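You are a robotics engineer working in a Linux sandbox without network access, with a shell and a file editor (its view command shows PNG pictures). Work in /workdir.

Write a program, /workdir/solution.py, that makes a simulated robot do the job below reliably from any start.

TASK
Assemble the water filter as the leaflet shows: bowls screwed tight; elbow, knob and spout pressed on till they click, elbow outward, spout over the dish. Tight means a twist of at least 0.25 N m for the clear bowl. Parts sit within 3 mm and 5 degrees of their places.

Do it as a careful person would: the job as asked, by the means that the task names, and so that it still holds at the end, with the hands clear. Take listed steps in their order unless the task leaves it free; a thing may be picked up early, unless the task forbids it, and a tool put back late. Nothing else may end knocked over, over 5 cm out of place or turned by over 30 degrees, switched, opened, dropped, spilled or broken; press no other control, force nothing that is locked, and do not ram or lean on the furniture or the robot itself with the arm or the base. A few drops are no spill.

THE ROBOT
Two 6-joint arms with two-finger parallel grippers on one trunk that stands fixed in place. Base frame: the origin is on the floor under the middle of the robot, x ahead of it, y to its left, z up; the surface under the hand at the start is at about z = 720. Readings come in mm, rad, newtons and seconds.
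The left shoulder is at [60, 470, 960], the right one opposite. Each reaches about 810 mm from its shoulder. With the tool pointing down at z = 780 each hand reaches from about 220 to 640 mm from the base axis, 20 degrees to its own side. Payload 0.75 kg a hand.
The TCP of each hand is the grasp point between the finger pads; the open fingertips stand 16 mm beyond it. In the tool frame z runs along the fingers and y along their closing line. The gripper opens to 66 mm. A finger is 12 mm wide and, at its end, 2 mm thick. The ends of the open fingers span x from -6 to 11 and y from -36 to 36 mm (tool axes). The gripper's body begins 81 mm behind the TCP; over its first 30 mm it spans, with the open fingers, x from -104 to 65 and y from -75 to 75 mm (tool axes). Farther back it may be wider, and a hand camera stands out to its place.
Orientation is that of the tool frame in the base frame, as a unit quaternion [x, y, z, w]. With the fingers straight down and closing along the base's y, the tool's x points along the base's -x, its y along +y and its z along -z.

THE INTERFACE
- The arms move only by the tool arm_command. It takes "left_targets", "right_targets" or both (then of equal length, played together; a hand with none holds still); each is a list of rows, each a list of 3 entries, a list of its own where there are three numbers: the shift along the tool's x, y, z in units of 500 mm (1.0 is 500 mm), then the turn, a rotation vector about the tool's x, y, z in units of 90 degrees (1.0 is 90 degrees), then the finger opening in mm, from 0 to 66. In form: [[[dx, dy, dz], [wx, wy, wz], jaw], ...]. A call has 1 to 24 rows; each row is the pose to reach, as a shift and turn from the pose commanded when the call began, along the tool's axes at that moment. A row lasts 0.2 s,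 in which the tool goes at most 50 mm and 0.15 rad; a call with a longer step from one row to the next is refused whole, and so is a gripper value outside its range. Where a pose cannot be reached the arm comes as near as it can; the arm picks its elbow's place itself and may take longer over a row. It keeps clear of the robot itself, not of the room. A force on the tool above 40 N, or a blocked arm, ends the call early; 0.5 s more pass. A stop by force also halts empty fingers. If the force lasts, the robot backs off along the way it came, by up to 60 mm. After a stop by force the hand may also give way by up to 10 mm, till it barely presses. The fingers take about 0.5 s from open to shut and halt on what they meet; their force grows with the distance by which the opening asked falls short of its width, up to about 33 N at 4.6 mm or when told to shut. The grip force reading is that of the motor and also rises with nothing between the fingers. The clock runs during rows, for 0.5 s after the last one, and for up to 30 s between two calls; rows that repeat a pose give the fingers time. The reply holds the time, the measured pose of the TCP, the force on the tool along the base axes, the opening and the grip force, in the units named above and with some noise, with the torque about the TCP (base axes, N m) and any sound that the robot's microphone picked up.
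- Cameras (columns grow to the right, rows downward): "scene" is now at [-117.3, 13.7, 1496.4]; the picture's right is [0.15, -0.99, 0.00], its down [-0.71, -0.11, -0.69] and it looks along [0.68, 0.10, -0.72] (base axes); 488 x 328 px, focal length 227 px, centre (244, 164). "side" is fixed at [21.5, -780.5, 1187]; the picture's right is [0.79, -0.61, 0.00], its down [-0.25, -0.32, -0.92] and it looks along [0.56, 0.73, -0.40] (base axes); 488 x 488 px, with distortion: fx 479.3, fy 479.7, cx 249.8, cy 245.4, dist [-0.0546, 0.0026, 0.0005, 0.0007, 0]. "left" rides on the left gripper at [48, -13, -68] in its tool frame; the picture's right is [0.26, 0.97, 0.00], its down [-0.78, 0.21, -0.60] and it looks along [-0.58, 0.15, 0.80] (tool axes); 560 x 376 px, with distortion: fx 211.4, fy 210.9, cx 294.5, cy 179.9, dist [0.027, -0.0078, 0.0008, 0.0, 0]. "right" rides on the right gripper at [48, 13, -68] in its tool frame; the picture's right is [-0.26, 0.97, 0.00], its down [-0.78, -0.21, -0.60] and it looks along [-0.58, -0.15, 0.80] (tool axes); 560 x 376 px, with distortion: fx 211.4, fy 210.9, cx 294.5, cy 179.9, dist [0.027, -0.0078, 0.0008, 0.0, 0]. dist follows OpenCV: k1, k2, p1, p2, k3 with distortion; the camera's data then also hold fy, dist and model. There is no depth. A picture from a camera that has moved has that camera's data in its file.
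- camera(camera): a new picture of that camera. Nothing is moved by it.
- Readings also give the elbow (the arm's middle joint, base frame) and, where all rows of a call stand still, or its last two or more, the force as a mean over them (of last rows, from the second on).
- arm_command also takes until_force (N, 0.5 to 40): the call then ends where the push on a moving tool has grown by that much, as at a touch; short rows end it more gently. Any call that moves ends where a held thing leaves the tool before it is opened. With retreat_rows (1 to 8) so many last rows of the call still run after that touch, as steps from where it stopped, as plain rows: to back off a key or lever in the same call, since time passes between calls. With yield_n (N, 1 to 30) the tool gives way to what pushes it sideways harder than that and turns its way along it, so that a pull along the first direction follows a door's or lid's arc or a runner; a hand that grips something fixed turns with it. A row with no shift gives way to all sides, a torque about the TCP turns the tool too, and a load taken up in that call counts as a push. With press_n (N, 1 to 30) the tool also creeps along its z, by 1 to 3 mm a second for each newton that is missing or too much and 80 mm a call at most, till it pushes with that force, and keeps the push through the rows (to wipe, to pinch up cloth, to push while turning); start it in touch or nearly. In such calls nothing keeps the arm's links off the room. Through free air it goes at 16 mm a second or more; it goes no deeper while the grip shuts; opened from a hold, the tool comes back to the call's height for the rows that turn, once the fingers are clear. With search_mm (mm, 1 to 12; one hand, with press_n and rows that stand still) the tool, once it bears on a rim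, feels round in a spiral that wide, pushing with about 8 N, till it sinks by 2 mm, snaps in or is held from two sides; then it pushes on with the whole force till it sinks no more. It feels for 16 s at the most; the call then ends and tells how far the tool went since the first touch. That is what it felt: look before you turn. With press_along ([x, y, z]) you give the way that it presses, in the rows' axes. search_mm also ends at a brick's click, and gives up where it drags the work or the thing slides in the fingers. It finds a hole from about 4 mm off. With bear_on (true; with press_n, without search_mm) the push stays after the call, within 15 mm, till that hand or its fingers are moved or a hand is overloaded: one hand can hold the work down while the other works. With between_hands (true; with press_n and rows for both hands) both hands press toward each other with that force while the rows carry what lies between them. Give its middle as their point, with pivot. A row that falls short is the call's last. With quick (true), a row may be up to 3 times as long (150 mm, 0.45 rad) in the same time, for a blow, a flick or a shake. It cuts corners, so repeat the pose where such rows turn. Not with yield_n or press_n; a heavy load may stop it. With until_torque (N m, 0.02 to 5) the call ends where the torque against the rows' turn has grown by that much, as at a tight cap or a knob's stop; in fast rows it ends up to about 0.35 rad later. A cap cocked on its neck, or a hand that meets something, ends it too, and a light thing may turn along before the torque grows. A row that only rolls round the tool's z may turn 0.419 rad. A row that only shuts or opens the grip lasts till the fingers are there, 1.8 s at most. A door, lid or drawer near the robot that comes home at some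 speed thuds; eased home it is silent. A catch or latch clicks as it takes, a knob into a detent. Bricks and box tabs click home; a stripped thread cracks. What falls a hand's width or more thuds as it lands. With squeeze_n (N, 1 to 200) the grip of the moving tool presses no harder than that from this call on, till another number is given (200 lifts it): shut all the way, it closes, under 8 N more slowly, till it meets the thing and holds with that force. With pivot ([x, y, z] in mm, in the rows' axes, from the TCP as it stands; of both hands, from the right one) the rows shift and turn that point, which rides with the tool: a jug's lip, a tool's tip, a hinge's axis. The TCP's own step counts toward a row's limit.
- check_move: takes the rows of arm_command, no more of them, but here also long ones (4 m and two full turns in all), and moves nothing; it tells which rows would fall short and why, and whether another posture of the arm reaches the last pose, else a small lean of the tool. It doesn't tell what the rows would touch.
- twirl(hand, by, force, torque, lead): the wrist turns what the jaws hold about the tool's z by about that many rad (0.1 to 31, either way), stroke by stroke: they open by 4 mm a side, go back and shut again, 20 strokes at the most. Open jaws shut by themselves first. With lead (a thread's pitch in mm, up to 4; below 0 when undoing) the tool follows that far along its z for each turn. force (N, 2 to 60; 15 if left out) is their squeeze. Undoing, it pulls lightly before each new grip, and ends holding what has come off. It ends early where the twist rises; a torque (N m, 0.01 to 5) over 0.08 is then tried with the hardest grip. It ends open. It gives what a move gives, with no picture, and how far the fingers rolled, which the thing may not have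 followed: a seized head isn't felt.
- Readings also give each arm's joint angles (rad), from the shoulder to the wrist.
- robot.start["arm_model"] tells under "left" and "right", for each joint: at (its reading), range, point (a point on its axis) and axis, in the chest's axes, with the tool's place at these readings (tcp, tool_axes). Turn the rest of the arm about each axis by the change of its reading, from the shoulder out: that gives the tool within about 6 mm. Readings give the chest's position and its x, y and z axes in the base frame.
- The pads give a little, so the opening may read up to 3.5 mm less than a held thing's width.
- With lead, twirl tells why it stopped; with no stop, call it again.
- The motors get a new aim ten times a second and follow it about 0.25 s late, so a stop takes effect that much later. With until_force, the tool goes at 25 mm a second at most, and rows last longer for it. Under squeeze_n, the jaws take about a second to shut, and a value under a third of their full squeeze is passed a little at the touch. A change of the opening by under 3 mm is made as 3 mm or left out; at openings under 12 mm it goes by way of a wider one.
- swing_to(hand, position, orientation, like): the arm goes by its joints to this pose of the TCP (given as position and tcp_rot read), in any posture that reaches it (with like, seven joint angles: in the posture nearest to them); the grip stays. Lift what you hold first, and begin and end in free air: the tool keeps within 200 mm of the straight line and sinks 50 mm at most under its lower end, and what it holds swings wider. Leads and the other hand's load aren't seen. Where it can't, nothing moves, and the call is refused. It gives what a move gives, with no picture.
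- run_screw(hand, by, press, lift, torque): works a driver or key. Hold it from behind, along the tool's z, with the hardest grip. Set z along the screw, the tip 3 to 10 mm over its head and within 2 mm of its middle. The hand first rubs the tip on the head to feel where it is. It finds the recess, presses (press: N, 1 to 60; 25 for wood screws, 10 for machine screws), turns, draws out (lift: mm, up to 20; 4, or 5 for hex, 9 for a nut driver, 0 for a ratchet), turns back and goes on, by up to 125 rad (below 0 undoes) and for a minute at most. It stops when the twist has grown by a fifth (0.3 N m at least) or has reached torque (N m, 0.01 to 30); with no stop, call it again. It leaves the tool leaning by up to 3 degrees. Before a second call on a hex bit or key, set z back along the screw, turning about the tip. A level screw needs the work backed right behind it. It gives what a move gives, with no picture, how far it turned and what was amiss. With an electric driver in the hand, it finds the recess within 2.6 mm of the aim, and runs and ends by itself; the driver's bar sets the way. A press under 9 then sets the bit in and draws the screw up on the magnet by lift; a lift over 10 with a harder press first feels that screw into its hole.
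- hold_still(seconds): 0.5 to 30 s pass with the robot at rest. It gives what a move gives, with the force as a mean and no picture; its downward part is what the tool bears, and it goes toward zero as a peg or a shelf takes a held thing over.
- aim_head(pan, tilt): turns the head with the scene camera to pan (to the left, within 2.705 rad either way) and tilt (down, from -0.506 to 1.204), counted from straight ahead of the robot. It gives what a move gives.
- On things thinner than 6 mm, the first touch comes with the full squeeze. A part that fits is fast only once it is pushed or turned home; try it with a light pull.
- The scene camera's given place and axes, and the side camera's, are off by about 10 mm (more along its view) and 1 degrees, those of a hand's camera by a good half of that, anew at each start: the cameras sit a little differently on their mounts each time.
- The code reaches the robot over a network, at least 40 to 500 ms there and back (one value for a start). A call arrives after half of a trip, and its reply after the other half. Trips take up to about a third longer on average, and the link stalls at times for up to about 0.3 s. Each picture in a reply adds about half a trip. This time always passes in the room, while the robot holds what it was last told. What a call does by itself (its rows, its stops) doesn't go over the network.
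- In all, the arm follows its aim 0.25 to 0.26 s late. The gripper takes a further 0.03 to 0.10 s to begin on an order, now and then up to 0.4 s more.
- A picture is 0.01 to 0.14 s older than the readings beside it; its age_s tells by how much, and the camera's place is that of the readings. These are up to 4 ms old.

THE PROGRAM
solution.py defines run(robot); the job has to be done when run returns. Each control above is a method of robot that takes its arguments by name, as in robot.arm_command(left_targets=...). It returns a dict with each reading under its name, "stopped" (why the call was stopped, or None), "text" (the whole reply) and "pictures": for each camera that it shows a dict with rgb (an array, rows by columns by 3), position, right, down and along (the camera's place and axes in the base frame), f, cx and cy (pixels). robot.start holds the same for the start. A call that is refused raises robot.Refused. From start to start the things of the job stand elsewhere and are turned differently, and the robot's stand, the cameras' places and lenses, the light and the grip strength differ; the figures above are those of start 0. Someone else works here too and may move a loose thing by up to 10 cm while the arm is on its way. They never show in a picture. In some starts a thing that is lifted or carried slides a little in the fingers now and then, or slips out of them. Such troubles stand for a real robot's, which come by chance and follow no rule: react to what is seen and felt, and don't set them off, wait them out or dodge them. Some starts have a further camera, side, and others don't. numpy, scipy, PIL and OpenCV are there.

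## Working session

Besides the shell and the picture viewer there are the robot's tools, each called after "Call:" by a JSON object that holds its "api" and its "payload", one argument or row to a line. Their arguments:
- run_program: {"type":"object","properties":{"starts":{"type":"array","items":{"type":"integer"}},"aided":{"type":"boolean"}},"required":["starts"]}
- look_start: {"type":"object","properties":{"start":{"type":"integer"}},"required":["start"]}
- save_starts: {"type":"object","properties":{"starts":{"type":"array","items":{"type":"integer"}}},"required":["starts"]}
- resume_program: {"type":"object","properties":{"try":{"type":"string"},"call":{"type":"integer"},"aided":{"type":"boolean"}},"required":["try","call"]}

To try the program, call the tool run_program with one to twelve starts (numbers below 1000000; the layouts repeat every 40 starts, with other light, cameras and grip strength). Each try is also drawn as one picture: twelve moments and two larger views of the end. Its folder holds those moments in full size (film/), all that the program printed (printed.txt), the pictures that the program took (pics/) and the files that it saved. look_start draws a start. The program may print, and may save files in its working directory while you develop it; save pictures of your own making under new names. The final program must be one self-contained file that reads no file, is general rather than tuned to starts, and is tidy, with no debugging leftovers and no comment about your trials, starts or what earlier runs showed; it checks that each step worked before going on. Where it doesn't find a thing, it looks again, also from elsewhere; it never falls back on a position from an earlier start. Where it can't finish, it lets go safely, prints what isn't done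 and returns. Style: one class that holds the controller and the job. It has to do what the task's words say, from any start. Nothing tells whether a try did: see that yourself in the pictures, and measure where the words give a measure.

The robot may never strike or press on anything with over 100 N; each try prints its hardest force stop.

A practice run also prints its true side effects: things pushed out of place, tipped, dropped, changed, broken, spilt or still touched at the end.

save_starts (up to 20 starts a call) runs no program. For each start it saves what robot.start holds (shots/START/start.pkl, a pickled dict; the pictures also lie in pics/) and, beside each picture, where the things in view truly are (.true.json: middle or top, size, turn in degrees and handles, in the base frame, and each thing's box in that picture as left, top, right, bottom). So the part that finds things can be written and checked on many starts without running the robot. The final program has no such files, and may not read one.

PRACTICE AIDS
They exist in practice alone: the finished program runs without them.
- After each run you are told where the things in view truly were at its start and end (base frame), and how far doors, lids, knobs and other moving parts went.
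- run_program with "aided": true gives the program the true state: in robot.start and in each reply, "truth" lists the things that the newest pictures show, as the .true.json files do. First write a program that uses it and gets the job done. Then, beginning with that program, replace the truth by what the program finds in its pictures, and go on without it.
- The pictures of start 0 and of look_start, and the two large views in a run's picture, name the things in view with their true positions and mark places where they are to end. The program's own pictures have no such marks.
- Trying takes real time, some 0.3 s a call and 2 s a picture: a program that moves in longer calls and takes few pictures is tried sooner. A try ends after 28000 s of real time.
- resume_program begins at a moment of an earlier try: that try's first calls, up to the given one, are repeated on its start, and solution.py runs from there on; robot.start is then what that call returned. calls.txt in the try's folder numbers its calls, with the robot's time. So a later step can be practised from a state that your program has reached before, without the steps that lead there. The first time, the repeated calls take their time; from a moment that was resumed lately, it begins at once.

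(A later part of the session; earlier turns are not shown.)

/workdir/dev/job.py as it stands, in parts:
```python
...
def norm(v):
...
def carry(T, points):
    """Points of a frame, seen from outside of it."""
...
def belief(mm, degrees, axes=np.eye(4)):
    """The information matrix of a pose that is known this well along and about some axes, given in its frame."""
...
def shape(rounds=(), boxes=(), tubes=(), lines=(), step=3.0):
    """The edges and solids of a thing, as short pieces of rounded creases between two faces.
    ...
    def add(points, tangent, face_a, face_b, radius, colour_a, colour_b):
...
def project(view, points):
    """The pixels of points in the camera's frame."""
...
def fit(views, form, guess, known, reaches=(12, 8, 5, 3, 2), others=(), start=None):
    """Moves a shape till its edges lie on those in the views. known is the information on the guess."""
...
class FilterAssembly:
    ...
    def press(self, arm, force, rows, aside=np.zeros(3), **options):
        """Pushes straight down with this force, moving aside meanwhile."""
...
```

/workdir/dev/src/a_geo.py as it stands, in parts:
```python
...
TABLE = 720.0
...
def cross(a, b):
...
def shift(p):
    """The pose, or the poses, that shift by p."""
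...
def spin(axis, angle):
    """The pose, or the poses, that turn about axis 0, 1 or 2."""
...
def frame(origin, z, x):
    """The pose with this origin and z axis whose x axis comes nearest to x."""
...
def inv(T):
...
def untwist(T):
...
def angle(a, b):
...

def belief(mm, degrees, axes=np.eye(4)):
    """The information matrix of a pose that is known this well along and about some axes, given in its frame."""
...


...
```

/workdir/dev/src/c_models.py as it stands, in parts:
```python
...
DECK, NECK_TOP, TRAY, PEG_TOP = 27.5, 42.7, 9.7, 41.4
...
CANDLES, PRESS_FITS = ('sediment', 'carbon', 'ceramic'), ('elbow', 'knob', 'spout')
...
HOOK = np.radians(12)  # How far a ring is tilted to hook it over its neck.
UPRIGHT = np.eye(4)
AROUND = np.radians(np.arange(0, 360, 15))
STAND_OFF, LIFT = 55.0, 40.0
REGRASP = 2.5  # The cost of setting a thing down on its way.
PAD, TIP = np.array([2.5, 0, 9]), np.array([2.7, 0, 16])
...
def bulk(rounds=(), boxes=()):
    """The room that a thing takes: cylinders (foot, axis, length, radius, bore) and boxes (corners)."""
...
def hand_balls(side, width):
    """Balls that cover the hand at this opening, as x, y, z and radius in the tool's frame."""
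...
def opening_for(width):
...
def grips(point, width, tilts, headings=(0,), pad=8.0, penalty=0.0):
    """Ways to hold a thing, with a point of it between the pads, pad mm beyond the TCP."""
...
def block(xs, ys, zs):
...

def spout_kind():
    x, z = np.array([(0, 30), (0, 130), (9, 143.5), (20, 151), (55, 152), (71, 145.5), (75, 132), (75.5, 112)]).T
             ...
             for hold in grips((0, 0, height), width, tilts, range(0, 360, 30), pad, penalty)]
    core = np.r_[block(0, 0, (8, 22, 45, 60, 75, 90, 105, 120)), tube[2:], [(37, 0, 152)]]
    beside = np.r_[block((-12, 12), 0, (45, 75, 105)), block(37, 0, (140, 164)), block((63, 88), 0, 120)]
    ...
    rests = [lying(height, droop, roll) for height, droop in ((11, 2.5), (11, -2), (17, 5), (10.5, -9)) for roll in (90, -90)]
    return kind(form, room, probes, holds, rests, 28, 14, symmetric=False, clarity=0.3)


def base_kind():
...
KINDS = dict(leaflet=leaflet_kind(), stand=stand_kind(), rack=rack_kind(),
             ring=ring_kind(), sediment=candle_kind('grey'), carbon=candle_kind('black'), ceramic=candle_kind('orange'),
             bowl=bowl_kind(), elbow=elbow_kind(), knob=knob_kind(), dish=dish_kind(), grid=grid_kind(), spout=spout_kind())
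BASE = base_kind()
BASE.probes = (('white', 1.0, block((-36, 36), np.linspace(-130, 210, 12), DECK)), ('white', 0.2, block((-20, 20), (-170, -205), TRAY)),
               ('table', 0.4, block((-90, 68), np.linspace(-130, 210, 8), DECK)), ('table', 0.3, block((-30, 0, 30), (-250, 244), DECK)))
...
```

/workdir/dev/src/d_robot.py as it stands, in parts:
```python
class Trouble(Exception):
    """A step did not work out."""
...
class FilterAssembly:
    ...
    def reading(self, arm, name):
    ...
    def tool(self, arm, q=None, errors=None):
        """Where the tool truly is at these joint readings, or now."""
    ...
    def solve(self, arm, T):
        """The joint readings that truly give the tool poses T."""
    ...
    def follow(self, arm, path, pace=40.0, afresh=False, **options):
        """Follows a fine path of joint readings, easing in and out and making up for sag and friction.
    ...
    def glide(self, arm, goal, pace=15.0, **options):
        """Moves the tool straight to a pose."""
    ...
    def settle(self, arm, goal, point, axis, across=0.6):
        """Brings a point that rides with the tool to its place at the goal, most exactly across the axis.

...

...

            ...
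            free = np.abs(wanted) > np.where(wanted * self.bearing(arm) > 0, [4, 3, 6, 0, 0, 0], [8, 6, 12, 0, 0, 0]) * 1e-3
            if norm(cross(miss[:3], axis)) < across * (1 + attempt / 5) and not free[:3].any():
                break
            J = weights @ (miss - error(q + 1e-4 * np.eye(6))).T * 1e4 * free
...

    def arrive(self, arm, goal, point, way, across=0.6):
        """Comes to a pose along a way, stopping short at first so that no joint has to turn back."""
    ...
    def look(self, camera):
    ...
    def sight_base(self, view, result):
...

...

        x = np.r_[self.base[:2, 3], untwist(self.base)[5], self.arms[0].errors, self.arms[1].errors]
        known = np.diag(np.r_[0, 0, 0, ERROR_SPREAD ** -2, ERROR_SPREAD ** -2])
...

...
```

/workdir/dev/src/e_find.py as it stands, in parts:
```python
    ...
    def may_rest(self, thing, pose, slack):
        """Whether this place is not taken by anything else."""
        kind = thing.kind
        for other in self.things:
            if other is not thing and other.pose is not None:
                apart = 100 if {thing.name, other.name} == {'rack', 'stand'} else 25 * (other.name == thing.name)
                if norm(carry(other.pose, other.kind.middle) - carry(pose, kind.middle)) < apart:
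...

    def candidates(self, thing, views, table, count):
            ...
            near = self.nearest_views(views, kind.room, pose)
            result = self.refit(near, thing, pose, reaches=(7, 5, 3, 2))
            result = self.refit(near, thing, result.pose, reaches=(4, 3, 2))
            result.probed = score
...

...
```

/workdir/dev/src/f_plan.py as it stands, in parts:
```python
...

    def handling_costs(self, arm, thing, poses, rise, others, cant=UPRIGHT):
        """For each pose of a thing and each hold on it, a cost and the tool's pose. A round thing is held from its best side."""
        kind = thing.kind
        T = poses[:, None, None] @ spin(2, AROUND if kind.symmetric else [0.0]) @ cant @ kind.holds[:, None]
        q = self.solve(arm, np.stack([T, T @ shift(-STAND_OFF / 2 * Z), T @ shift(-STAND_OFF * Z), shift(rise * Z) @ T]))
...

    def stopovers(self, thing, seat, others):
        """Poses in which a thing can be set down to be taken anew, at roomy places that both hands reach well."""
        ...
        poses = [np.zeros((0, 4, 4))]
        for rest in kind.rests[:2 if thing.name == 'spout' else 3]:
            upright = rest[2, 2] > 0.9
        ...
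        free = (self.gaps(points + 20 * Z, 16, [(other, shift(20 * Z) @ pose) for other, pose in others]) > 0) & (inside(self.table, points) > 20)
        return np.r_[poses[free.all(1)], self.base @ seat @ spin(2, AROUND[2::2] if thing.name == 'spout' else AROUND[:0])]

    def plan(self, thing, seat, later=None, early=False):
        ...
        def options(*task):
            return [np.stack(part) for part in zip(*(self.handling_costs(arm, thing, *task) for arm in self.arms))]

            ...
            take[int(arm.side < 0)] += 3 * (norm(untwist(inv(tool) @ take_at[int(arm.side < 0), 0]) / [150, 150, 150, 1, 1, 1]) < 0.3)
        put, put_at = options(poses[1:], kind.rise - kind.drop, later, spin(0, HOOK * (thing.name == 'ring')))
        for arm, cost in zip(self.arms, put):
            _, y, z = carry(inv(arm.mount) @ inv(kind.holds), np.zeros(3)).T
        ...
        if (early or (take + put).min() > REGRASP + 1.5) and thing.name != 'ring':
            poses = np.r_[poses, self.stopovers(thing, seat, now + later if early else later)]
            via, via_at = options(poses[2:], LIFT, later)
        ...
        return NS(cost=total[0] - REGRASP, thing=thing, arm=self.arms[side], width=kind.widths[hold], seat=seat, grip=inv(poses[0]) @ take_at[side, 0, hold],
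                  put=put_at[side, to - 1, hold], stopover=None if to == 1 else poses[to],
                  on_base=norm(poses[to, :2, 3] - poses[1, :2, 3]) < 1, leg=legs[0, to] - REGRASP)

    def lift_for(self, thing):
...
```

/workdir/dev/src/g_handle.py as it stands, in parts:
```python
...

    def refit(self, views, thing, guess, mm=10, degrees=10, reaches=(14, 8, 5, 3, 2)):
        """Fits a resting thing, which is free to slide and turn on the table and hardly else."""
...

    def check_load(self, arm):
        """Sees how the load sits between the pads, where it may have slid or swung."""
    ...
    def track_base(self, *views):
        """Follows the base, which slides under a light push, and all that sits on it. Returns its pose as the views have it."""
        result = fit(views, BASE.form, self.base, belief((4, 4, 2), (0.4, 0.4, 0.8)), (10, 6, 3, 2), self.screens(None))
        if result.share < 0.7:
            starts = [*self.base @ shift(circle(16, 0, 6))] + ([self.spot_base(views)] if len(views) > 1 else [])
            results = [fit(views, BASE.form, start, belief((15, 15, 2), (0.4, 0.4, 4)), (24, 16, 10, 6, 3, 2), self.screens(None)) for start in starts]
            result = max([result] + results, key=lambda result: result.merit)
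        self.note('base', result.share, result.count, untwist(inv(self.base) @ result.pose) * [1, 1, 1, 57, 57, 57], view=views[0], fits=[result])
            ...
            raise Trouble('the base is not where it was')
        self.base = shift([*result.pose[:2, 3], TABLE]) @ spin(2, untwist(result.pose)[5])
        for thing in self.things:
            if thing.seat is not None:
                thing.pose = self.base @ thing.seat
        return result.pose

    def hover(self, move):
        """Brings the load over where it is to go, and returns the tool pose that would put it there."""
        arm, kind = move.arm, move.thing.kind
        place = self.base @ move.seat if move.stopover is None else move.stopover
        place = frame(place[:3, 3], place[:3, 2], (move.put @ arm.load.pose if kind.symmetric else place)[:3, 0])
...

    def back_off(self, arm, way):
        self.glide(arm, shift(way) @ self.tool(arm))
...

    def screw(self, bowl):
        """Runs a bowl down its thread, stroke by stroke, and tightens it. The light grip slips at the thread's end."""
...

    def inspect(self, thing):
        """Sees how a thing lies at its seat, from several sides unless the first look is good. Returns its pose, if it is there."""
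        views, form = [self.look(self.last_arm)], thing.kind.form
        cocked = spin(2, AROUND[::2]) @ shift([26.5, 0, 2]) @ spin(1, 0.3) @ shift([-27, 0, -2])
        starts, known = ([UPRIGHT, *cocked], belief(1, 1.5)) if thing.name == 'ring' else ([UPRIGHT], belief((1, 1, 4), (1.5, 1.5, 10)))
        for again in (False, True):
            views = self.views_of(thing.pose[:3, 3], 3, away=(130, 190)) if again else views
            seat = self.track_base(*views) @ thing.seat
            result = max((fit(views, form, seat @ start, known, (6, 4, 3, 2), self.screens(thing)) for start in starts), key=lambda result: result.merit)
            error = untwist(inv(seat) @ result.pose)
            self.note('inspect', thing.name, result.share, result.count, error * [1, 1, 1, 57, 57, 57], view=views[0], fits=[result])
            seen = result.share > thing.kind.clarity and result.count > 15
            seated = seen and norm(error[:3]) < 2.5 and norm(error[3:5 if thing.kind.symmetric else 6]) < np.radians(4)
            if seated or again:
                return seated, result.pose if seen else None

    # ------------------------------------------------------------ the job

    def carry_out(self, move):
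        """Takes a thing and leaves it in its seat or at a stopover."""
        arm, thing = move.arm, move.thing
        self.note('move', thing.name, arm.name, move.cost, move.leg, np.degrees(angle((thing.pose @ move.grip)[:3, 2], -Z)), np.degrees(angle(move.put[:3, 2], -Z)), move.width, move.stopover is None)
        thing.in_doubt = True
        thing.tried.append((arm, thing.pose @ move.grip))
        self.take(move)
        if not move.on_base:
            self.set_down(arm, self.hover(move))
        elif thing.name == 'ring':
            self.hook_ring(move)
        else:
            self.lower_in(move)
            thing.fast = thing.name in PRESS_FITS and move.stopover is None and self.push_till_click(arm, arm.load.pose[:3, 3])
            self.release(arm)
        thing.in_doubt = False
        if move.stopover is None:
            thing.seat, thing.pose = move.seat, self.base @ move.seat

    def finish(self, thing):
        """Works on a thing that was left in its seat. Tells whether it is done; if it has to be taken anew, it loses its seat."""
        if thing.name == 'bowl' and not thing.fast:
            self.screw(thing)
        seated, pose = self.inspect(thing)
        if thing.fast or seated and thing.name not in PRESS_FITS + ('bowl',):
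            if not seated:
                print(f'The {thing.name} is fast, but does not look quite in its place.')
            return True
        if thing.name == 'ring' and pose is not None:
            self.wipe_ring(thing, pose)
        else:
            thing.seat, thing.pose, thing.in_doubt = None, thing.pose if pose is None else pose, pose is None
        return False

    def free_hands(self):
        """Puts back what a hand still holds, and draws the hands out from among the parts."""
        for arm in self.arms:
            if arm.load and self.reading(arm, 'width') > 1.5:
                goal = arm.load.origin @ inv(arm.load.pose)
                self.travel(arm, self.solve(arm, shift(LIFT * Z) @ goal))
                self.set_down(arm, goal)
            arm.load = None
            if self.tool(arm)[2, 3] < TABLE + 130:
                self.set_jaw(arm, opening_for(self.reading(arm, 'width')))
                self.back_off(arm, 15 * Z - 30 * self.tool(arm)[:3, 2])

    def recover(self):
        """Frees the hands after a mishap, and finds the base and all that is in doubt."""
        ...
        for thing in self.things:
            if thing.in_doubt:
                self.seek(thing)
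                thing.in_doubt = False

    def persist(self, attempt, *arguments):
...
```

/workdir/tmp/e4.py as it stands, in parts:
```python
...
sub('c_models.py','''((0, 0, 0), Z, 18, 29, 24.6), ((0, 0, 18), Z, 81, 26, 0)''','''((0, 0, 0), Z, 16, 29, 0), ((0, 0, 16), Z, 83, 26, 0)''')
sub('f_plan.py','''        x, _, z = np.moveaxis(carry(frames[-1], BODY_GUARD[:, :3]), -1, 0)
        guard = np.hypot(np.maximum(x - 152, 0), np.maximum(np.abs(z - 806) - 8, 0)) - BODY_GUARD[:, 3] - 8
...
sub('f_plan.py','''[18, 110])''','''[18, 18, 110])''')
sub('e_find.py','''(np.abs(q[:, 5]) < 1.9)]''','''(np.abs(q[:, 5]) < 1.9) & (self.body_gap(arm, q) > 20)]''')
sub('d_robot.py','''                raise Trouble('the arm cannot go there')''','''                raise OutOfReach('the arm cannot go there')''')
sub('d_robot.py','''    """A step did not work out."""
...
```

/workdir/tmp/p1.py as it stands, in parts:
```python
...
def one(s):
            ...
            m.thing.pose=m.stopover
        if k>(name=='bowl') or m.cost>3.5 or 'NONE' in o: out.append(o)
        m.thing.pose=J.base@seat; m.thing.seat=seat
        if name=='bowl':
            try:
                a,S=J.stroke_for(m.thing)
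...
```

View /workdir/tmp/s.png

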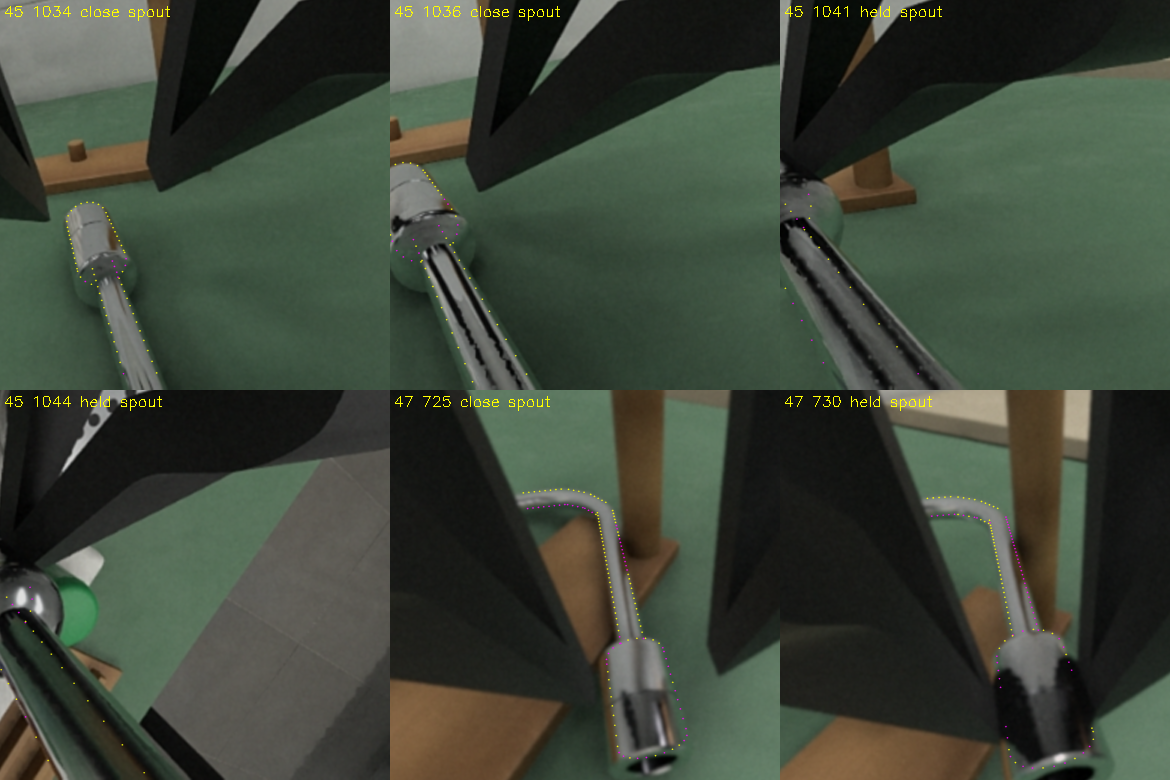

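```bash
cd /workdir
cat > tmp/sp1.py <<'E'
import sys; sys.path.insert(0,'/workdir/dev')
from zoom import *
D=[d for r in (41,42,45,47) for d in notes(f'031_start{r}') if d.words[0]=='close' and d.words[1]=='spout' and d.words[2]>0.5]
V=[view_of(d) for d in D]; print(len(D))
def form(top=31,bev=0.7,r=9.8,tr=4.1,bore=0,t0=30):
    x,z=np.array([(0,t0),(0,130),(9,143.5),(20,151),(55,152),(71,145.5),(75,132),(75.5,112)]).T
    return shape([((0,0,0),Z,top-bev,r,bore,0.7,'chrome chrome black','sfF' if bore else 'sf'),((0,0,top-bev-1),Z,bev+1,r,0,bev,'chrome','t')],tubes=[(np.c_[x,0*x,z],tr,'chrome')])
def score(**k):
    F=form(**k); m=c=0; e=[]
    for d,v in zip(D,V):
        r=fit([v],F,d.fit,belief(3,2),(5,3,2)); m+=r.merit; c+=r.count
        s=r.edges[0]; e.append(r.share)
    return k,int(m),c,round(np.mean(e),3)
for k in [{},dict(top=31,bev=4),dict(top=33,bev=4),dict(top=33,bev=8),dict(top=35,bev=8),dict(top=37,bev=8),dict(top=39,bev=9),dict(top=29,bev=4),dict(r=10.3),dict(r=10.8),dict(tr=4.5),dict(tr=4.9),dict(tr=3.8),dict(bore=6.8)]: print(*score(**k))
E
python3 tmp/sp1.py; python3 - <<'E'
import sys; sys.path.insert(0,'/workdir/dev')
from zoom import *
I=[]
for r,n in ((47,723),(47,725),(41,768),(47,772),(45,1054),(45,1005)):
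    d=[d for d in notes(f'031_start{r}') if d.n==n][0]; V=view_of(d)
    c=project(V,carry(inv(V.pose)@d.fit,[0,0,20])); s=60*120/norm(carry(inv(V.pose)@d.fit,[0,0,20]))
    im=cv2.imdecode(d.png,1); M=np.float32([[-150/s,0,150+c[0]*150/s],[0,-150/s,150+c[1]*150/s]])
    I.append(cv2.warpAffine(im,M,(300,300),flags=cv2.INTER_CUBIC)[...,::-1])
cv2.imwrite('tmp/s.png',np.vstack([np.hstack(I[:3]),np.hstack(I[3:])]))
E
```

```text
18
{} -150 1310 0.66
{'top': 31, 'bev': 4} 17 1283 0.693
{'top': 33, 'bev': 4} 38 1288 0.699
{'top': 33, 'bev': 8} 28 1224 0.699
{'top': 35, 'bev': 8} 46 1248 0.701
{'top': 37, 'bev': 8} 77 1257 0.708
{'top': 39, 'bev': 9} 69 1231 0.708
{'top': 29, 'bev': 4} -14 1250 0.688
{'r': 10.3} -216 1298 0.649
{'r': 10.8} -342 1262 0.615
{'tr': 4.5} -361 1241 0.626
{'tr': 4.9} -657 1137 0.569
{'tr': 3.8} -41 1351 0.671
{'bore': 6.8} -189 1325 0.655
```

View /workdir/tmp/s.png

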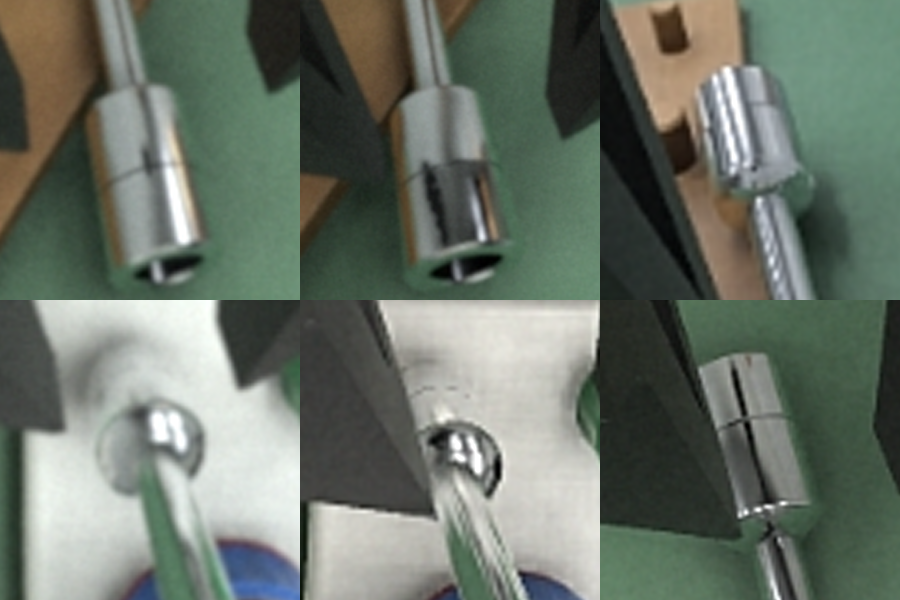

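```bash
cd /workdir && cat tmp/ed.py && sed -i '$d' tmp/sp1.py && cat >> tmp/sp1.py <<'E'
for k in [dict(tr=3.85),dict(tr=3.6),dict(tr=3.85,r=9.5),dict(tr=3.85,r=9.2),dict(tr=3.85,r=9.6,t0=38),dict(tr=3.85,r=9.6,t0=38,bore=7)]: print(*score(top=37,bev=8,**k))
E
python3 tmp/sp1.py; sed -n 1,40p tmp/p2.py
```

```text
def sub(f,a,b,n=1):
    p='/workdir/dev/src/'+f; s=open(p).read(); assert s.count(a)>=1,(f,a); assert n!=1 or s.count(a)==1,('many',f,a); open(p,'w').write(s.replace(a,b))
18
{'top': 37, 'bev': 8, 'tr': 3.85} 117 1269 0.709
{'top': 37, 'bev': 8, 'tr': 3.6} -1 1231 0.672
{'top': 37, 'bev': 8, 'tr': 3.85, 'r': 9.5} 191 1293 0.72
{'top': 37, 'bev': 8, 'tr': 3.85, 'r': 9.2} 211 1295 0.721
{'top': 37, 'bev': 8, 'tr': 3.85, 'r': 9.6, 't0': 38} 189 1309 0.72
{'top': 37, 'bev': 8, 'tr': 3.85, 'r': 9.6, 't0': 38, 'bore': 7} 150 1322 0.714
import sys; sys.path.insert(0,'/workdir/tmp')
from p1 import *
def top(J,label=''):
    im=np.full((560,1150,3),255,np.uint8); P=lambda p:(int(575-p[1]),int(760-p[0]+120)-120+20)
    for name,room,pose in [('base',BASE.room,J.base)]+[(t.name,t.kind.room,t.pose) for t in J.things if t.pose is not None]:
        b=carry(pose,room.balls[:,:3]); col=(160,160,160) if name in('base','leaflet','rack','stand') else (200,60,30)
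        if name=='spout':
            for p,r in zip(b,room.balls[:,3]): cv2.circle(im,P(p),int(max(r,1)),col,1)
        else: cv2.polylines(im,[cv2.convexHull(np.array([P(p) for p in b]))],True,col,2)
        if name=='stand': cv2.circle(im,P(carry(pose,np.array([-14,-78,0.]))),10,(0,0,0),-1)
        if name in('bowl','elbow'): cv2.circle(im,P(pose[:3,3]),4,(0,0,255),-1)
        cv2.putText(im,name[:3],P(b.mean(0)),0,0.7,(0,0,0),2)
    cv2.putText(im,label,(10,40),0,1.3,(0,0,0),2); return im
def why(s):
    J=load(s); im=top(J,str(s)); out=str(s)
    for name,seat in STEPS:
        M=[(J.plan(t,seat),t) for t in J.loose(name)]; m,t=min(M,key=lambda m:m[0].cost)
        if not np.isfinite(m.cost):
            out+=f'\n  {name} at {t.pose[:3,3].round()} blocked; free without:'
            for o in J.things:
                if o is not t and norm(o.pose[:2,3]-t.pose[:2,3])<260:
                    keep,o.pose=o.pose,None; c=J.plan(t,seat).cost; o.pose=keep
                    if np.isfinite(c): out+=f' {o.name}{"*" if o.seat is not None else ""} {c:.1f}'
            e=load(s); i=[k for k,x in enumerate(J.things) if x is t][0]; out+=f' | at start {e.plan(e.things[i],seat).cost:.1f}'
        t.pose=J.base@seat; t.seat=seat
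    return im,out
if __name__=='__main__':
    R=Pool(2).map(why,[int(a) for a in sys.argv[1:]])
    for im,o in R: print(o)
    ims=[cv2.resize(r[0],None,fx=0.6,fy=0.6,interpolation=cv2.INTER_AREA) for r in R]
    cv2.imwrite('tmp/s.png',np.vstack([np.hstack(ims[i:i+2]) for i in range(0,len(ims),2)]))
```

```bash
cd /workdir && python3 - <<'E'
import pickle,glob,numpy as np,re,collections
F=[]
for r in glob.glob('runs/031_*'):
    f=open(r+'/servo.pkl','rb')
    try:
        while True:
            d=pickle.load(f)
            if not d['k']: F.append(d['F'])
    except EOFError: pass
F=np.array(F); n=np.linalg.norm(F,axis=1); print(len(F),np.percentile(n,[50,90,97,99,99.7]).round(1),np.percentile(F[:,2],[1,50,90,99]).round(1))
C=collections.defaultdict(list)
for r in glob.glob('runs/031_*'):
    last='?'
    for l in open(r+'/log.txt'):
        w=l.split()
        if w[1] in('held','stroke','inspect','close'): last=w[1]+' '+(w[2] if w[1]!='stroke' else '')
        if w[1]=='base': C[last].append((float(w[2]),int(w[3])))
for k,v in C.items(): v=np.array(v); print(k,len(v),'share',np.percentile(v[:,0],[0,10,50]).round(2),'count',np.percentile(v[:,1],[0,10,50]).round())
E
grep -h -A12 'stroke right\|stroke left' runs/031_start41/log.txt | grep -v 'settled\|base' | cut -c1-100 | head -12; grep -h tighten runs/031_start4[12]/log.txt | cut -c1-40 | tr '\n' ' ' | cut -c1-1500
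```

```text
1747 [ 3.6  7.5  8.8 13.1 20.3] [-3.5  0.4  1.7  7.8]
held ring 40 share [0.62 0.71 0.89] count [ 48.  64. 125.]
held sediment 12 share [0.91 0.94 0.98] count [ 75.  80. 120.]
held carbon 12 share [0.84 0.85 0.88] count [ 83. 105. 172.]
held ceramic 13 share [0.83 0.84 0.92] count [ 80.  86. 136.]
held bowl 21 share [0.   0.79 0.94] count [ 0. 34. 69.]
stroke  205 share [0.77 0.89 0.99] count [15. 30. 52.]
inspect bowl 21 share [0.7  0.76 0.85] count [103. 192. 307.]
held elbow 10 share [0.8  0.89 0.98] count [24. 26. 30.]
held knob 10 share [0.76 0.81 0.93] count [ 65.  88. 107.]
held dish 10 share [0.53 0.53 0.69] count [31. 31. 47.]
held grid 10 share [0.84 0.85 0.9 ] count [14. 36. 68.]
held spout 34 share [0.74 0.77 0.88] count [  7.  10. 159.]
inspect elbow 1 share [0.76 0.76 0.76] count [94. 94. 94.]
inspect knob 1 share [0.89 0.89 0.89] count [334. 334. 334.]
inspect grid 13 share [0.9  0.93 0.94] count [153. 169. 192.]
inspect ring 8 share [0.87 0.88 0.92] count [ 69.  72. 390.]
close spout 14 share [0.85 0.85 0.9 ] count [ 75.  86. 132.]
close bowl 1 share [0.76 0.76 0.76] count [406. 406. 406.]
inspect spout 11 share [0.62 0.72 0.77] count [103. 118. 159.]
#253 stroke left 1.00 14 0.00
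#259 stroke 0.36 0.10 [3.5 -3.5 -0.50] [52.1] False
#265 stroke 0.72 0.09 [1.00 -2.30 0.70] [50.8] False
#271 stroke 1.08 0.08 [4.0 -4.0 -1.70] [50.8] False
#277 stroke 1.44 0.07 [3.7 -2.80 0.40] [52.1] False
--
#367 stroke left 1.01 14 0.00
#375 stroke 0.36 0.05 [0.60 -1.50 -0.30] [50.8] False
#382 stroke 0.72 0.06 [2.70 -2.50 1.90] [52.1] False
#389 stroke 1.08 0.09 [5.1 -5.6 -1.30] [51.1] False
#396 stroke 1.44 0.07 [1.20 -1.10 0.10] [50.5] False
--
#312 tighten -0.08 -27.10 #313 tighten 0.17 -26.64 #314 tighten 0.12 -26.64 #315 tighten 0.17 -26.14 #316 tighten 0.20 -25.68 #317 tighten 0.25 -25.55 #318 tighten 0.34 -25.27 #319 tighten 0.31 -25.04 #320 tighten 0.29 -24.70 #321 tighten 0.30 -24.32 #322 tighten 0.33 -24.20 #323 tighten 0.43 -23.74 #441 tighten 0.00 4.88 #442 tighten 0.16 4.88 #443 tighten 0.37 4.90 #444 tighten 0.56 5.35 #595 tighten 0.02 -16.82 #596 tighten 0.16 -16.62 #597 tighten 0.17 -15.67 #598 tighten 0.16 -15.25 #599 tighten 0.18 -14.76 #600 tighten 0.19 -14.44 #601 tighten 0.19 -13.96 #602 tighten 0.21 -13.66 #603 tighten 0.22 -13.39 #604 tighten 0.24 -12.67 #605 tighten 0.18 -12.67 #606 tighten 0.32 -11.85 #607 tighten 0.29 -11.70 #608 tighten 0.23 -11.49 #609 tighten 0.37 -11.22 #610 tighten 0.28 -11.07 #619 tighten 0.01 -64.67 #620 tighten 0.23 -64.62 #621 tighten 0.32 -64.41 #622 tighten 0.32 -64.30 #623 tighten 0.52 -64.24 #331 tighten 0.02 -3.29 #332 tighten 0.10 -3.33 #333 tighten 0.14 -2.76 #334 tighten 0.19 -2.37 #335 tighten 0.21 -2.00 #336 tighten 0.19 -1.90 #337 tighten 0.23 -1.24 #338 tighten 0.21 -1.11 #339 tighten 0.31 -0.37 #340 tighten 0.24 -0.27 #341 tighten 0.34 0.02 #342 tighten 0.26 0.14 #343 tighten 0.34 0.52 #344 tighten 0.30 0.77 #345 tighten 0.23 0.92 #346 tighten 0.37 1.44 #356 tighten 0.02 -45.09 #357 tighten 0.15 -45.09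 #358 tighten 0.32 -45.08 #359 tighten 0.44 -44.50 #456 tighten -0.04 -36.84 #457 tighten 0.10 -36.62 #458 tighten 0.19 -35.99 #459 tighten 0.17 -35.60 #46
```

```bash
cd /workdir && cat > tmp/e7a.py <<'E'
from ed import sub
import re
sub('a_geo.py','''def belief(''','''def yaw_of(T):
    return np.arctan2(T[1, 0], T[0, 0])


def belief(''')
s=open('/workdir/dev/src/c_models.py').read()
a=s.index('def spout_kind'); b=s.index('    core = np.r_[block(0, 0, (8, 22')
s=s[:a]+'''def either_way(*angles):
    return [sign * value for sign in (1, -1) for value in angles]


def spout_kind(on_peg=False):
    """The thin stem swings in the fingers, so the spout is set on its peg by its socket, and then turned by its top."""
    x, z = np.array([(0, 37), (0, 130), (9, 143.5), (20, 151), (55, 152), (71, 145.5), (75, 132), (75.5, 112)]).T
    tube = np.c_[x, 0 * x, z]
    form = shape([((0, 0, 0), Z, 29, 9.5, 0, 0.7, 'chrome', 'sf'), ((0, 0, 28), Z, 9, 9.5, 0, 8, 'chrome', 't')],
                 tubes=[(tube, 3.85, 'chrome')])
    room = bulk([((0, 0, 0), Z, 31, 10, 0)] + [(a, b - a, norm(b - a), 4.3, 0) for a, b in zip(tube, tube[1:])])
    if on_peg:
        holds = grips((0, 0, 128), 8, range(-50, 51, 10), (0, 180), 9)
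        holds += grips((0, 0, 114), 8, either_way(35, 50, 65), either_way(30, 60, 90, 120, 150), 11, 3)
    else:
        holds = grips((0, 0, 18), 20, either_way(48, 54, 60, 70, 85, 100, 115), either_way(60, 75, 90, 105, 120), 10.5)
        for height, pad, penalty in ((60, 11.5, 1), (90, 12.5, 1.5), (118, 13, 2)):
            holds += grips((0, 0, height), 8, either_way(65, 85, 100, 120), either_way(80, 100), pad, penalty)
'''+s[b:]
s=s.replace("symmetric=False, clarity=0.3)","symmetric=False, clarity=0.36)")
s=s.replace("BASE = base_kind()\n","ON_PEG = dict(KINDS, spout=spout_kind(on_peg=True))\nBASE = base_kind()\n")
open('/workdir/dev/src/c_models.py','w').write(s)

sub('d_robot.py','''            if norm(cross(miss[:3], axis)) < across * (1 + attempt / 5) and not free[:3].any():
                break''','''            there = norm(cross(miss[:3], axis)) < across * (1 + attempt / 5) and not free[:3].any()
            if there or norm(self.reading(arm, 'wrist_force')) > 14:
                break''')
sub('d_robot.py','untwist(self.base)[5]','yaw_of(self.base)')

sub('f_plan.py','''    def handling_costs(self, arm, thing, poses, rise, others, cant=UPRIGHT):
        """For each pose of a thing and each hold on it, a cost and the tool's pose. A round thing is held from its best side."""
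        kind = thing.kind
        T = poses[:, None, None] @ spin(2, AROUND if kind.symmetric else [0.0]) @ cant @ kind.holds[:, None]''',
'''    def handling_costs(self, arm, kind, poses, rise, others, cant=UPRIGHT, any_yaw=False):
        """For each pose of a thing and each hold on it, a cost and the tool's pose. A round thing is held from its best side."""
        T = poses[:, None, None] @ spin(2, AROUND if kind.symmetric or any_yaw else [0.0]) @ cant @ kind.holds[:, None]''')
sub('f_plan.py','def stopovers(self, thing, seat, others)','def stopovers(self, thing, others)')
sub('f_plan.py','''        return np.r_[poses[free.all(1)], self.base @ seat @ spin(2, AROUND[2::2] if thing.name == 'spout' else AROUND[:0])]''','''        return poses[free.all(1)]''')
sub('f_plan.py',"for rest in kind.rests[:2 if thing.name == 'spout' else 3]:","for rest in kind.rests[:2 if thing.name == 'spout' else 3]:")
sub('f_plan.py','self.handling_costs(arm, thing, *task)','self.handling_costs(arm, kind, *task)')
sub('f_plan.py','''later, spin(0, HOOK * (thing.name == 'ring')))
''','''later, spin(0, HOOK * (thing.name == 'ring')), thing.name == 'spout')
        put[..., (kind.widths < 15) & (thing.name == 'spout')] = np.inf
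''')
sub('f_plan.py','self.stopovers(thing, seat, now','self.stopovers(thing, now')
sub('f_plan.py','''stopover=None if to == 1 else poses[to],
                  on_base=norm(poses[to, :2, 3] - poses[1, :2, 3]) < 1, leg=legs[0, to] - REGRASP)
''','''stopover=None if to == 1 else poses[to], leg=legs[0, to] - REGRASP)

    def plan_turn(self, thing):
        """The arm, the hold and the yaws by which a part that stands on its peg is best turned toward its place."""
        kind, seat, moves = ON_PEG[thing.name], self.base @ thing.seat, []
        yaw = yaw_of(inv(seat) @ thing.pose)
        for end in [yaw] if kind.symmetric else [0, np.copysign(2 * np.pi, yaw)]:
            yaws = np.linspace(yaw, end, int(abs(yaw - end) / 0.2) + 2)
            to_do = np.where(yaws == end, 0, np.where(np.abs(yaws - yaw) > 0.4, REGRASP + 2 * np.abs(yaws - end), np.inf))
            for arm in self.arms:
                cost, tools = self.handling_costs(arm, kind, seat @ spin(2, yaws), 10, self.obstacles([thing]))
                cost = np.maximum.accumulate(cost) + to_do[:, None] + abs(yaw - end) / 3
                last, hold = np.unravel_index(cost.argmin(), cost.shape)
                moves.append(NS(cost=cost.min(), thing=thing, arm=arm, width=kind.widths[hold], grip=inv(seat @ spin(2, yaw)) @ tools[0, hold],
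                                yaws=yaws[:last + 1], arrives=yaws[last] == end))
        move = min(moves, key=lambda move: move.cost)
        if not np.isfinite(move.cost):
            raise Trouble(f'no hand can press the {thing.name} on')
        return move
''')

sub('e_find.py','''        kind = thing.kind
        for other in self.things:''','''        kind = thing.kind
        if min(norm((carry(pose, kind.middle) - arm.root)[:2]) for arm in self.arms) > 800 and thing.name != 'leaflet':
            return False
        for other in self.things:''')
sub('e_find.py','''            result = self.refit(near, thing, pose, reaches=(7, 5, 3, 2))
            result = self.refit(near, thing, result.pose, reaches=(4, 3, 2))''','''            leeway = dict(spout=6, elbow=5, ring=4).get(thing.name, 1.5)
            result = self.refit(near, thing, pose, (10, leeway), (leeway, 10), (7, 5, 3, 2))
            result = self.refit(near, thing, result.pose, (10, leeway), (leeway, 10), (4, 3, 2))''')

s=open('/workdir/dev/src/g_handle.py').read()
a=s.index('    def refit('); b=s.index('    def check_load')
s=s[:a]+'''    def refit(self, views, thing, guess, mm, degrees, reaches):
        """Fits a resting thing that may be off by mm sideways and upward, and by degrees of tilt and yaw."""
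        known = belief(np.repeat(mm, (2, 1)), np.repeat(degrees, (2, 1)), inv(guess) @ shift(guess[:3, 3]))
        return fit(views, thing.kind.form, guess, known, reaches, self.screens(thing))

    def grip(self, move):
        """Looks at a thing from ever closer and grips it."""
        arm, thing, hold = move.arm, move.thing, move.grip
        arm.jaw, thing.in_doubt = opening_for(move.width), True
        height, tilt = dict(spout=(1.3, 1), elbow=(1.5, 4), ring=(4, 4)).get(thing.name, (1.5, 1.5))
        self.travel(arm, self.solve(arm, thing.pose @ hold @ shift(-STAND_OFF * Z)))
        for back, slide, reaches in ((25, 10, (14, 8, 5, 3, 2)), (0, 3, (6, 3, 2))):
            view = self.look(arm)
            result = self.refit([view], thing, thing.pose, (slide if thing.seat is None else 1.5, height), (tilt, slide), reaches)
            self.note('close', thing.name, result.share, result.count, untwist(inv(thing.pose) @ result.pose) * [1, 1, 1, 57, 57, 57], view=view, fits=[result])
            if result.share < thing.kind.clarity:
                raise Trouble(f'the {thing.name} is not where it was')
            thing.pose = result.pose
            if back:
                self.glide(arm, thing.pose @ hold @ shift(-back * Z))
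        goal = thing.pose @ hold
        goal[2, 3] += max(TABLE + 1 - carry(goal, hand_balls(arm.side, arm.jaw)[:, :3])[:, 2].min(), 0)
        try:
            self.arrive(arm, goal, 8 * Z, goal[:3, 2], 0.9)
        except OutOfReach:
            if norm((self.tool(arm) - goal)[:3, 3]) > move.width / 3:
                raise
        self.set_jaw(arm, 0, squeeze_n=200)
        self.note('gripped', self.reading(arm, 'width'), self.reading(arm, 'grasp_force'))
        if not max(move.width - 7, 1.5) < self.reading(arm, 'width') < move.width + 1.8:
            raise Trouble(f'the fingers missed the {thing.name}')
        pose = inv(self.tool(arm)) @ thing.pose
        pose[1, 3] -= carry(pose @ hold, PAD)[1]
        arm.load = NS(thing=thing, pose=pose, width=move.width, origin=thing.pose)

'''+s[b:]
s=s.replace('''self.screens(None))
        if result.share < 0.7:''','''self.screens(None))
        if len(views) == 1 and len(result.edges[0].points) < 25:
            return self.base
        if result.share < 0.7:''')
s=s.replace("result = max([result] + results, key","result = max([result] + [other for other in results if other.count > 35], key")
s=s.replace('''        self.base = shift([*result.pose[:2, 3], TABLE]) @ spin(2, untwist(result.pose)[5])
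        for thing in self.things:
            if thing.seat is not None:
                thing.pose = self.base @ thing.seat
''','''        before, self.base = self.base, shift([*result.pose[:2, 3], TABLE]) @ spin(2, yaw_of(result.pose))
        for thing in self.things:
            if thing.seat is not None:
                thing.pose = self.base @ inv(before) @ thing.pose
''')
a=s.index('        arm, kind = move.arm, move.thing.kind\n        place ='); b=s.index('    def back_off')
s=s[:a]+'''        arm, kind, to_seat = move.arm, move.thing.kind, move.stopover is None
        place = self.base @ move.seat if to_seat else move.stopover
        if kind.symmetric or to_seat and move.thing.name == 'spout':
            place = frame(place[:3, 3], place[:3, 2], (move.put @ arm.load.pose)[:3, 0])
        seat, above = inv(self.base) @ place, shift((kind.rise if to_seat else LIFT) * Z)
        self.travel(arm, self.solve(arm, above @ place @ inv(arm.load.pose)))
        view = self.check_load(arm)
        goal = (self.track_base(view) @ seat if to_seat else place) @ inv(arm.load.pose)
        self.glide(arm, above @ goal)
        return goal

'''+s[b:]
s=s.replace('''    def screw(self, bowl):''','''    def press_home(self, thing):
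        """Takes a part that stands on its peg, turns it toward its place and, once there, presses it on."""
        move = self.plan_turn(thing)
        self.note('turn', move.arm.name, move.cost, np.degrees(move.yaws[[0, -1]]), np.degrees(angle((thing.pose @ move.grip)[:3, 2], -Z)), move.arrives)
        self.grip(move)
        arm, load = move.arm, move.arm.load
        load.origin, eased = None, shift((thing.pose[2, 3] - TABLE - DECK + 3) * Z)
        yaws = np.linspace(*move.yaws[[0, -1]], 5 * len(move.yaws))
        self.follow(arm, self.solve(arm, eased @ self.base @ thing.seat @ spin(2, yaws) @ inv(load.pose)), 10)
        if move.arrives:
            seat = self.track_base(self.check_load(arm)) @ thing.seat @ spin(2, yaws[-1])
            self.settle(arm, eased @ seat @ inv(load.pose), PAD, Z, 1.2)
            self.press(arm, 4, 4)
            self.note('lowered', thing.name, untwist(inv(seat) @ self.tool(arm) @ load.pose) * [1, 1, 1, 57, 57, 57], self.reading(arm, 'wrist_force'))
            thing.fast = self.push_till_click(arm, load.pose[:3, 3])
        self.release(arm)
        thing.in_doubt = False

    def screw(self, bowl):''')
a=s.index('    def inspect('); b=s.index('    # ------------------------------------------------------------ the job')
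s=s[:a]+'''    def inspect(self, thing):
        """Sees how a thing lies at its seat, from several sides unless the first look is good.

        Tells whether it is in its place, and its pose if it is there at all.
        """
        views, kind = [self.look(self.last_arm)], thing.kind
        starts, known = [UPRIGHT], belief((1, 1, 4), (1.5, 1.5, 10))
        if thing.name == 'ring':
            starts, known = [UPRIGHT, *spin(2, AROUND[::2]) @ shift([26.5, 0, 2]) @ spin(1, 0.3) @ shift([-27, 0, -2])], belief(1, 1.5)
        elif not kind.symmetric:
            starts = spin(2, yaw_of(inv(self.base @ thing.seat) @ thing.pose) + np.radians(np.arange(-24, 25, 6)))
        for again in (False, True):
            if again:
                views = self.views_of(carry(thing.pose, kind.middle), 3, away=np.add((130, 190), kind.middle[2] / 2))
            seat = self.track_base(*views) @ thing.seat
            result = max((fit(views, kind.form, seat @ start, known, (6, 4, 3, 2), self.screens(thing)) for start in starts), key=lambda result: result.merit)
            error = untwist(inv(seat) @ result.pose)
            self.note('inspect', thing.name, result.share, result.count, error * [1, 1, 1, 57, 57, 57], view=views[0], fits=[result])
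            seen = result.share > kind.clarity and result.count > 15
            seated = seen and norm(error[:3]) < 2.5 and norm(error[3:5 if kind.symmetric else 6]) < np.radians(4)
            if seated or again:
                return seated, result.pose if seen else None

'''+s[b:]
a=s.index('        thing.in_doubt = True\n        thing.tried'); b=s.index('    def recover(')
s=s[:a]+'''        thing.tried.append((arm, thing.pose @ move.grip))
        self.grip(move)
        self.glide(arm, shift(self.lift_for(thing) * Z) @ self.tool(arm))
        self.check_load(arm)
        if move.stopover is not None:
            self.set_down(arm, self.hover(move))
            thing.pose = move.stopover
        else:
            if thing.name == 'ring':
                self.hook_ring(move)
            else:
                self.lower_in(move)
                thing.fast = thing.name in ('elbow', 'knob') and self.push_till_click(arm, arm.load.pose[:3, 3])
                self.release(arm)
            seat = self.base @ move.seat
            thing.seat, thing.pose = move.seat, seat if thing.kind.symmetric else frame(seat[:3, 3], Z, thing.pose[:3, 0])
        thing.in_doubt = False

    def finish(self, thing):
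        """Works on a thing that was left in its seat. Tells whether it is done; if it has to be taken anew, it loses its seat."""
        if thing.name == 'bowl' and not thing.fast:
            self.screw(thing)
        seated, pose = self.inspect(thing)
        if thing.fast or seated and thing.name not in PRESS_FITS + ('bowl',):
            if not seated:
                print(f'The {thing.name} is fast, but does not look quite in its place.')
            return True
        if pose is None:
            thing.seat, thing.in_doubt = None, True
        elif thing.name == 'ring':
            self.wipe_ring(thing, pose)
        elif thing.name in PRESS_FITS:
            thing.pose = pose
            self.press_home(thing)
        else:
            thing.seat, thing.pose = None, pose
        return False

    def free_hands(self):
        """Puts back what a hand still carries, and draws the hands out from among the parts."""
        for arm in self.arms:
            if arm.load and arm.load.origin is not None and self.reading(arm, 'width') > 1.5:
                goal = arm.load.origin @ inv(arm.load.pose)
                self.travel(arm, self.solve(arm, shift(LIFT * Z) @ goal))
                self.set_down(arm, goal)
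            arm.load = None
            if self.tool(arm)[2, 3] < TABLE + 190:
                self.set_jaw(arm, opening_for(self.reading(arm, 'width')))
                self.back_off(arm, 15 * Z - 30 * self.tool(arm)[:3, 2])

'''+s[b:]
s=s.replace('''            if thing.in_doubt:
                self.seek(thing)
                thing.in_doubt = False
''','''            if thing.in_doubt and thing.seat is None:
                self.seek(thing)
            thing.in_doubt = False
''')
open('/workdir/dev/src/g_handle.py','w').write(s)
E
cd tmp && python3 e7a.py && cd .. && python3 dev/build.py && python3 - <<'E'
import sys; sys.path.insert(0,'tmp')
s=open('tmp/p1.py').read()
s=s.replace("        if name=='bowl':\n","""        if name=='spout' and 'NONE' not in o:
            m.thing.pose=frame((J.base@seat)[:3,3],Z,(m.put@inv(m.grip))[:3,0])
            for k in range(4):
                try: u=J.plan_turn(m.thing)
                except Trouble: out.append('NOTURN'); break
                out.append(f"T{u.arm.name[0]}{u.cost:.1f}({np.degrees(u.yaws[0]):.0f}>{np.degrees(u.yaws[-1]):.0f},{tl(m.thing.pose@u.grip)})"); m.thing.pose=J.base@seat@spin(2,u.yaws[-1])
                if u.arrives: break
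        if name=='bowl':
""")
s=s.replace("if k>(name=='bowl') or","if k>(name=='bowl') or name=='spout' or")
open('tmp/p1.py','w').write(s)
E
time python3 tmp/p1.py 49 50 58 61 71 40 43 59 55 44 78 69 1 2 5 6 7 8
```

```text
1708 lines
49 [472. -52.] [r8,21] elb:R4.0(16,13)R8.4(47,45)L2.4(45,45) spo:R1.8(25,54) Tr0.7(-90>0,0) 25s
50 [435. -46.] elb:R3.7(3,3)R7.8(32,60)L2.2(45,45) spo:R1.5(48,48) Tr1.5(165>0,10) 25s
58 [ 476. -148.] EARLY kno:R4.9(30,30) [r8,21] elb:R4.0(3,3)R5.0(32,60)L0.8(30,30) spo:R3.7(9,12)R2.2(38,54) Tr0.4(-45>0,0) 30s
61 [474.  52.] [l11,21] elb:R5.6(29,28)L4.3(32,60)L0.7(10,10) spo:R2.3(42,48) Tr0.5(-60>0,20) 14s
71 [424.   4.] elb:R3.0(38,45)R1.1(40,40)L1.8(30,30) spo:R1.9(14,7)R2.1(38,54) Tr0.4(-45>0,0) 21s
40 [521.   2.] [l8,21] [r8,21] elb:R6.0(32,60)R0.5(0,0)L3.1(40,40) spo:R2.6(40,48) Tr0.8(-90>0,30) 18s
43 [424. -52.] EARLY kno:R2.0(20,20) elb:R8.1(47,45)L0.8(30,30) spo:R1.5(22,22)R2.1(38,54) Tr0.3(-30>0,0) 13s
59 [376.  54.] bow:L11.3(54,60) elb:R4.1(43,45)L0.7(20,20) spo:R1.5(12,7)R2.2(38,54) Tr0.3(-30>0,0) 29s
55 [427. -49.] elb:R7.6(44,45)L0.8(20,20) spo:NONE 21s
44 [ 471. -142.] [r8,21] elb:R4.9(15,13)L4.1(32,60)L0.6(10,10) spo:R2.3(43,54) Tr0.6(-90>0,0) 28s
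78 [ 378. -150.] cer:L0.4(20,20)R0.5(30,30) elb:R4.5(33,60)L0.8(30,30) spo:R1.8(6,8)R2.5(38,54) Tr0.3(-30>0,0) 22s
69 [469. -41.] rin:R3.6(41,41) [l11,21] elb:R3.7(6,6)R6.5(47,45)L0.8(30,30) spo:R6.8(18,22)R2.2(38,54) Tr0.4(-45>0,0) 15s
1 [426.  49.] elb:R4.3(27,25)L4.6(32,60)L0.6(10,10) spo:R1.7(6,7)R1.9(44,48) Tr0.6(-75>0,10) 19s
2 [431. -96.] elb:R6.3(33,60)L0.8(30,30) spo:R1.5(9,8)R2.0(38,54) Tr0.3(-30>0,0) 25s
5 [ 474. -101.] EARLY elb:R5.7(15,14) cer:L0.7(40,40)R0.8(40,40) [l8,14] elb:R7.2(32,60)L0.8(30,30) spo:R3.3(39,54) Tr0.4(-45>0,0) 28s
6 [432. -46.] elb:NONE spo:R2.3(43,48) Tr0.4(-45>0,0) 11s
7 [425.  -1.] EARLY elb:R4.2(11,10) elb:L4.6(32,60)L0.6(10,10) kno:L3.7(30,30)R1.2(0,0) spo:R1.5(12,7)R2.1(38,54) Tr0.4(-45>0,0) 25s
8 [525. -46.] EARLY elb:R3.2(2,3) [l8,14] [r8,35] elb:R3.9(47,45)L6.4(45,45) spo:NONE 11s
real	3m15.238s
user	5m39.007s
sys	0m32.315s
```

```bash
cd /workdir && python3 tmp/p2.py 55 8 6 69
```

```text
55
  spout at [ 527. -350.  737.] blocked; free without: stand 1.5 | at start inf
8
  spout at [ 674. -496.  735.] blocked; free without: | at start inf
6
  elbow at [538. -54. 728.] blocked; free without: | at start 37.7
69
```

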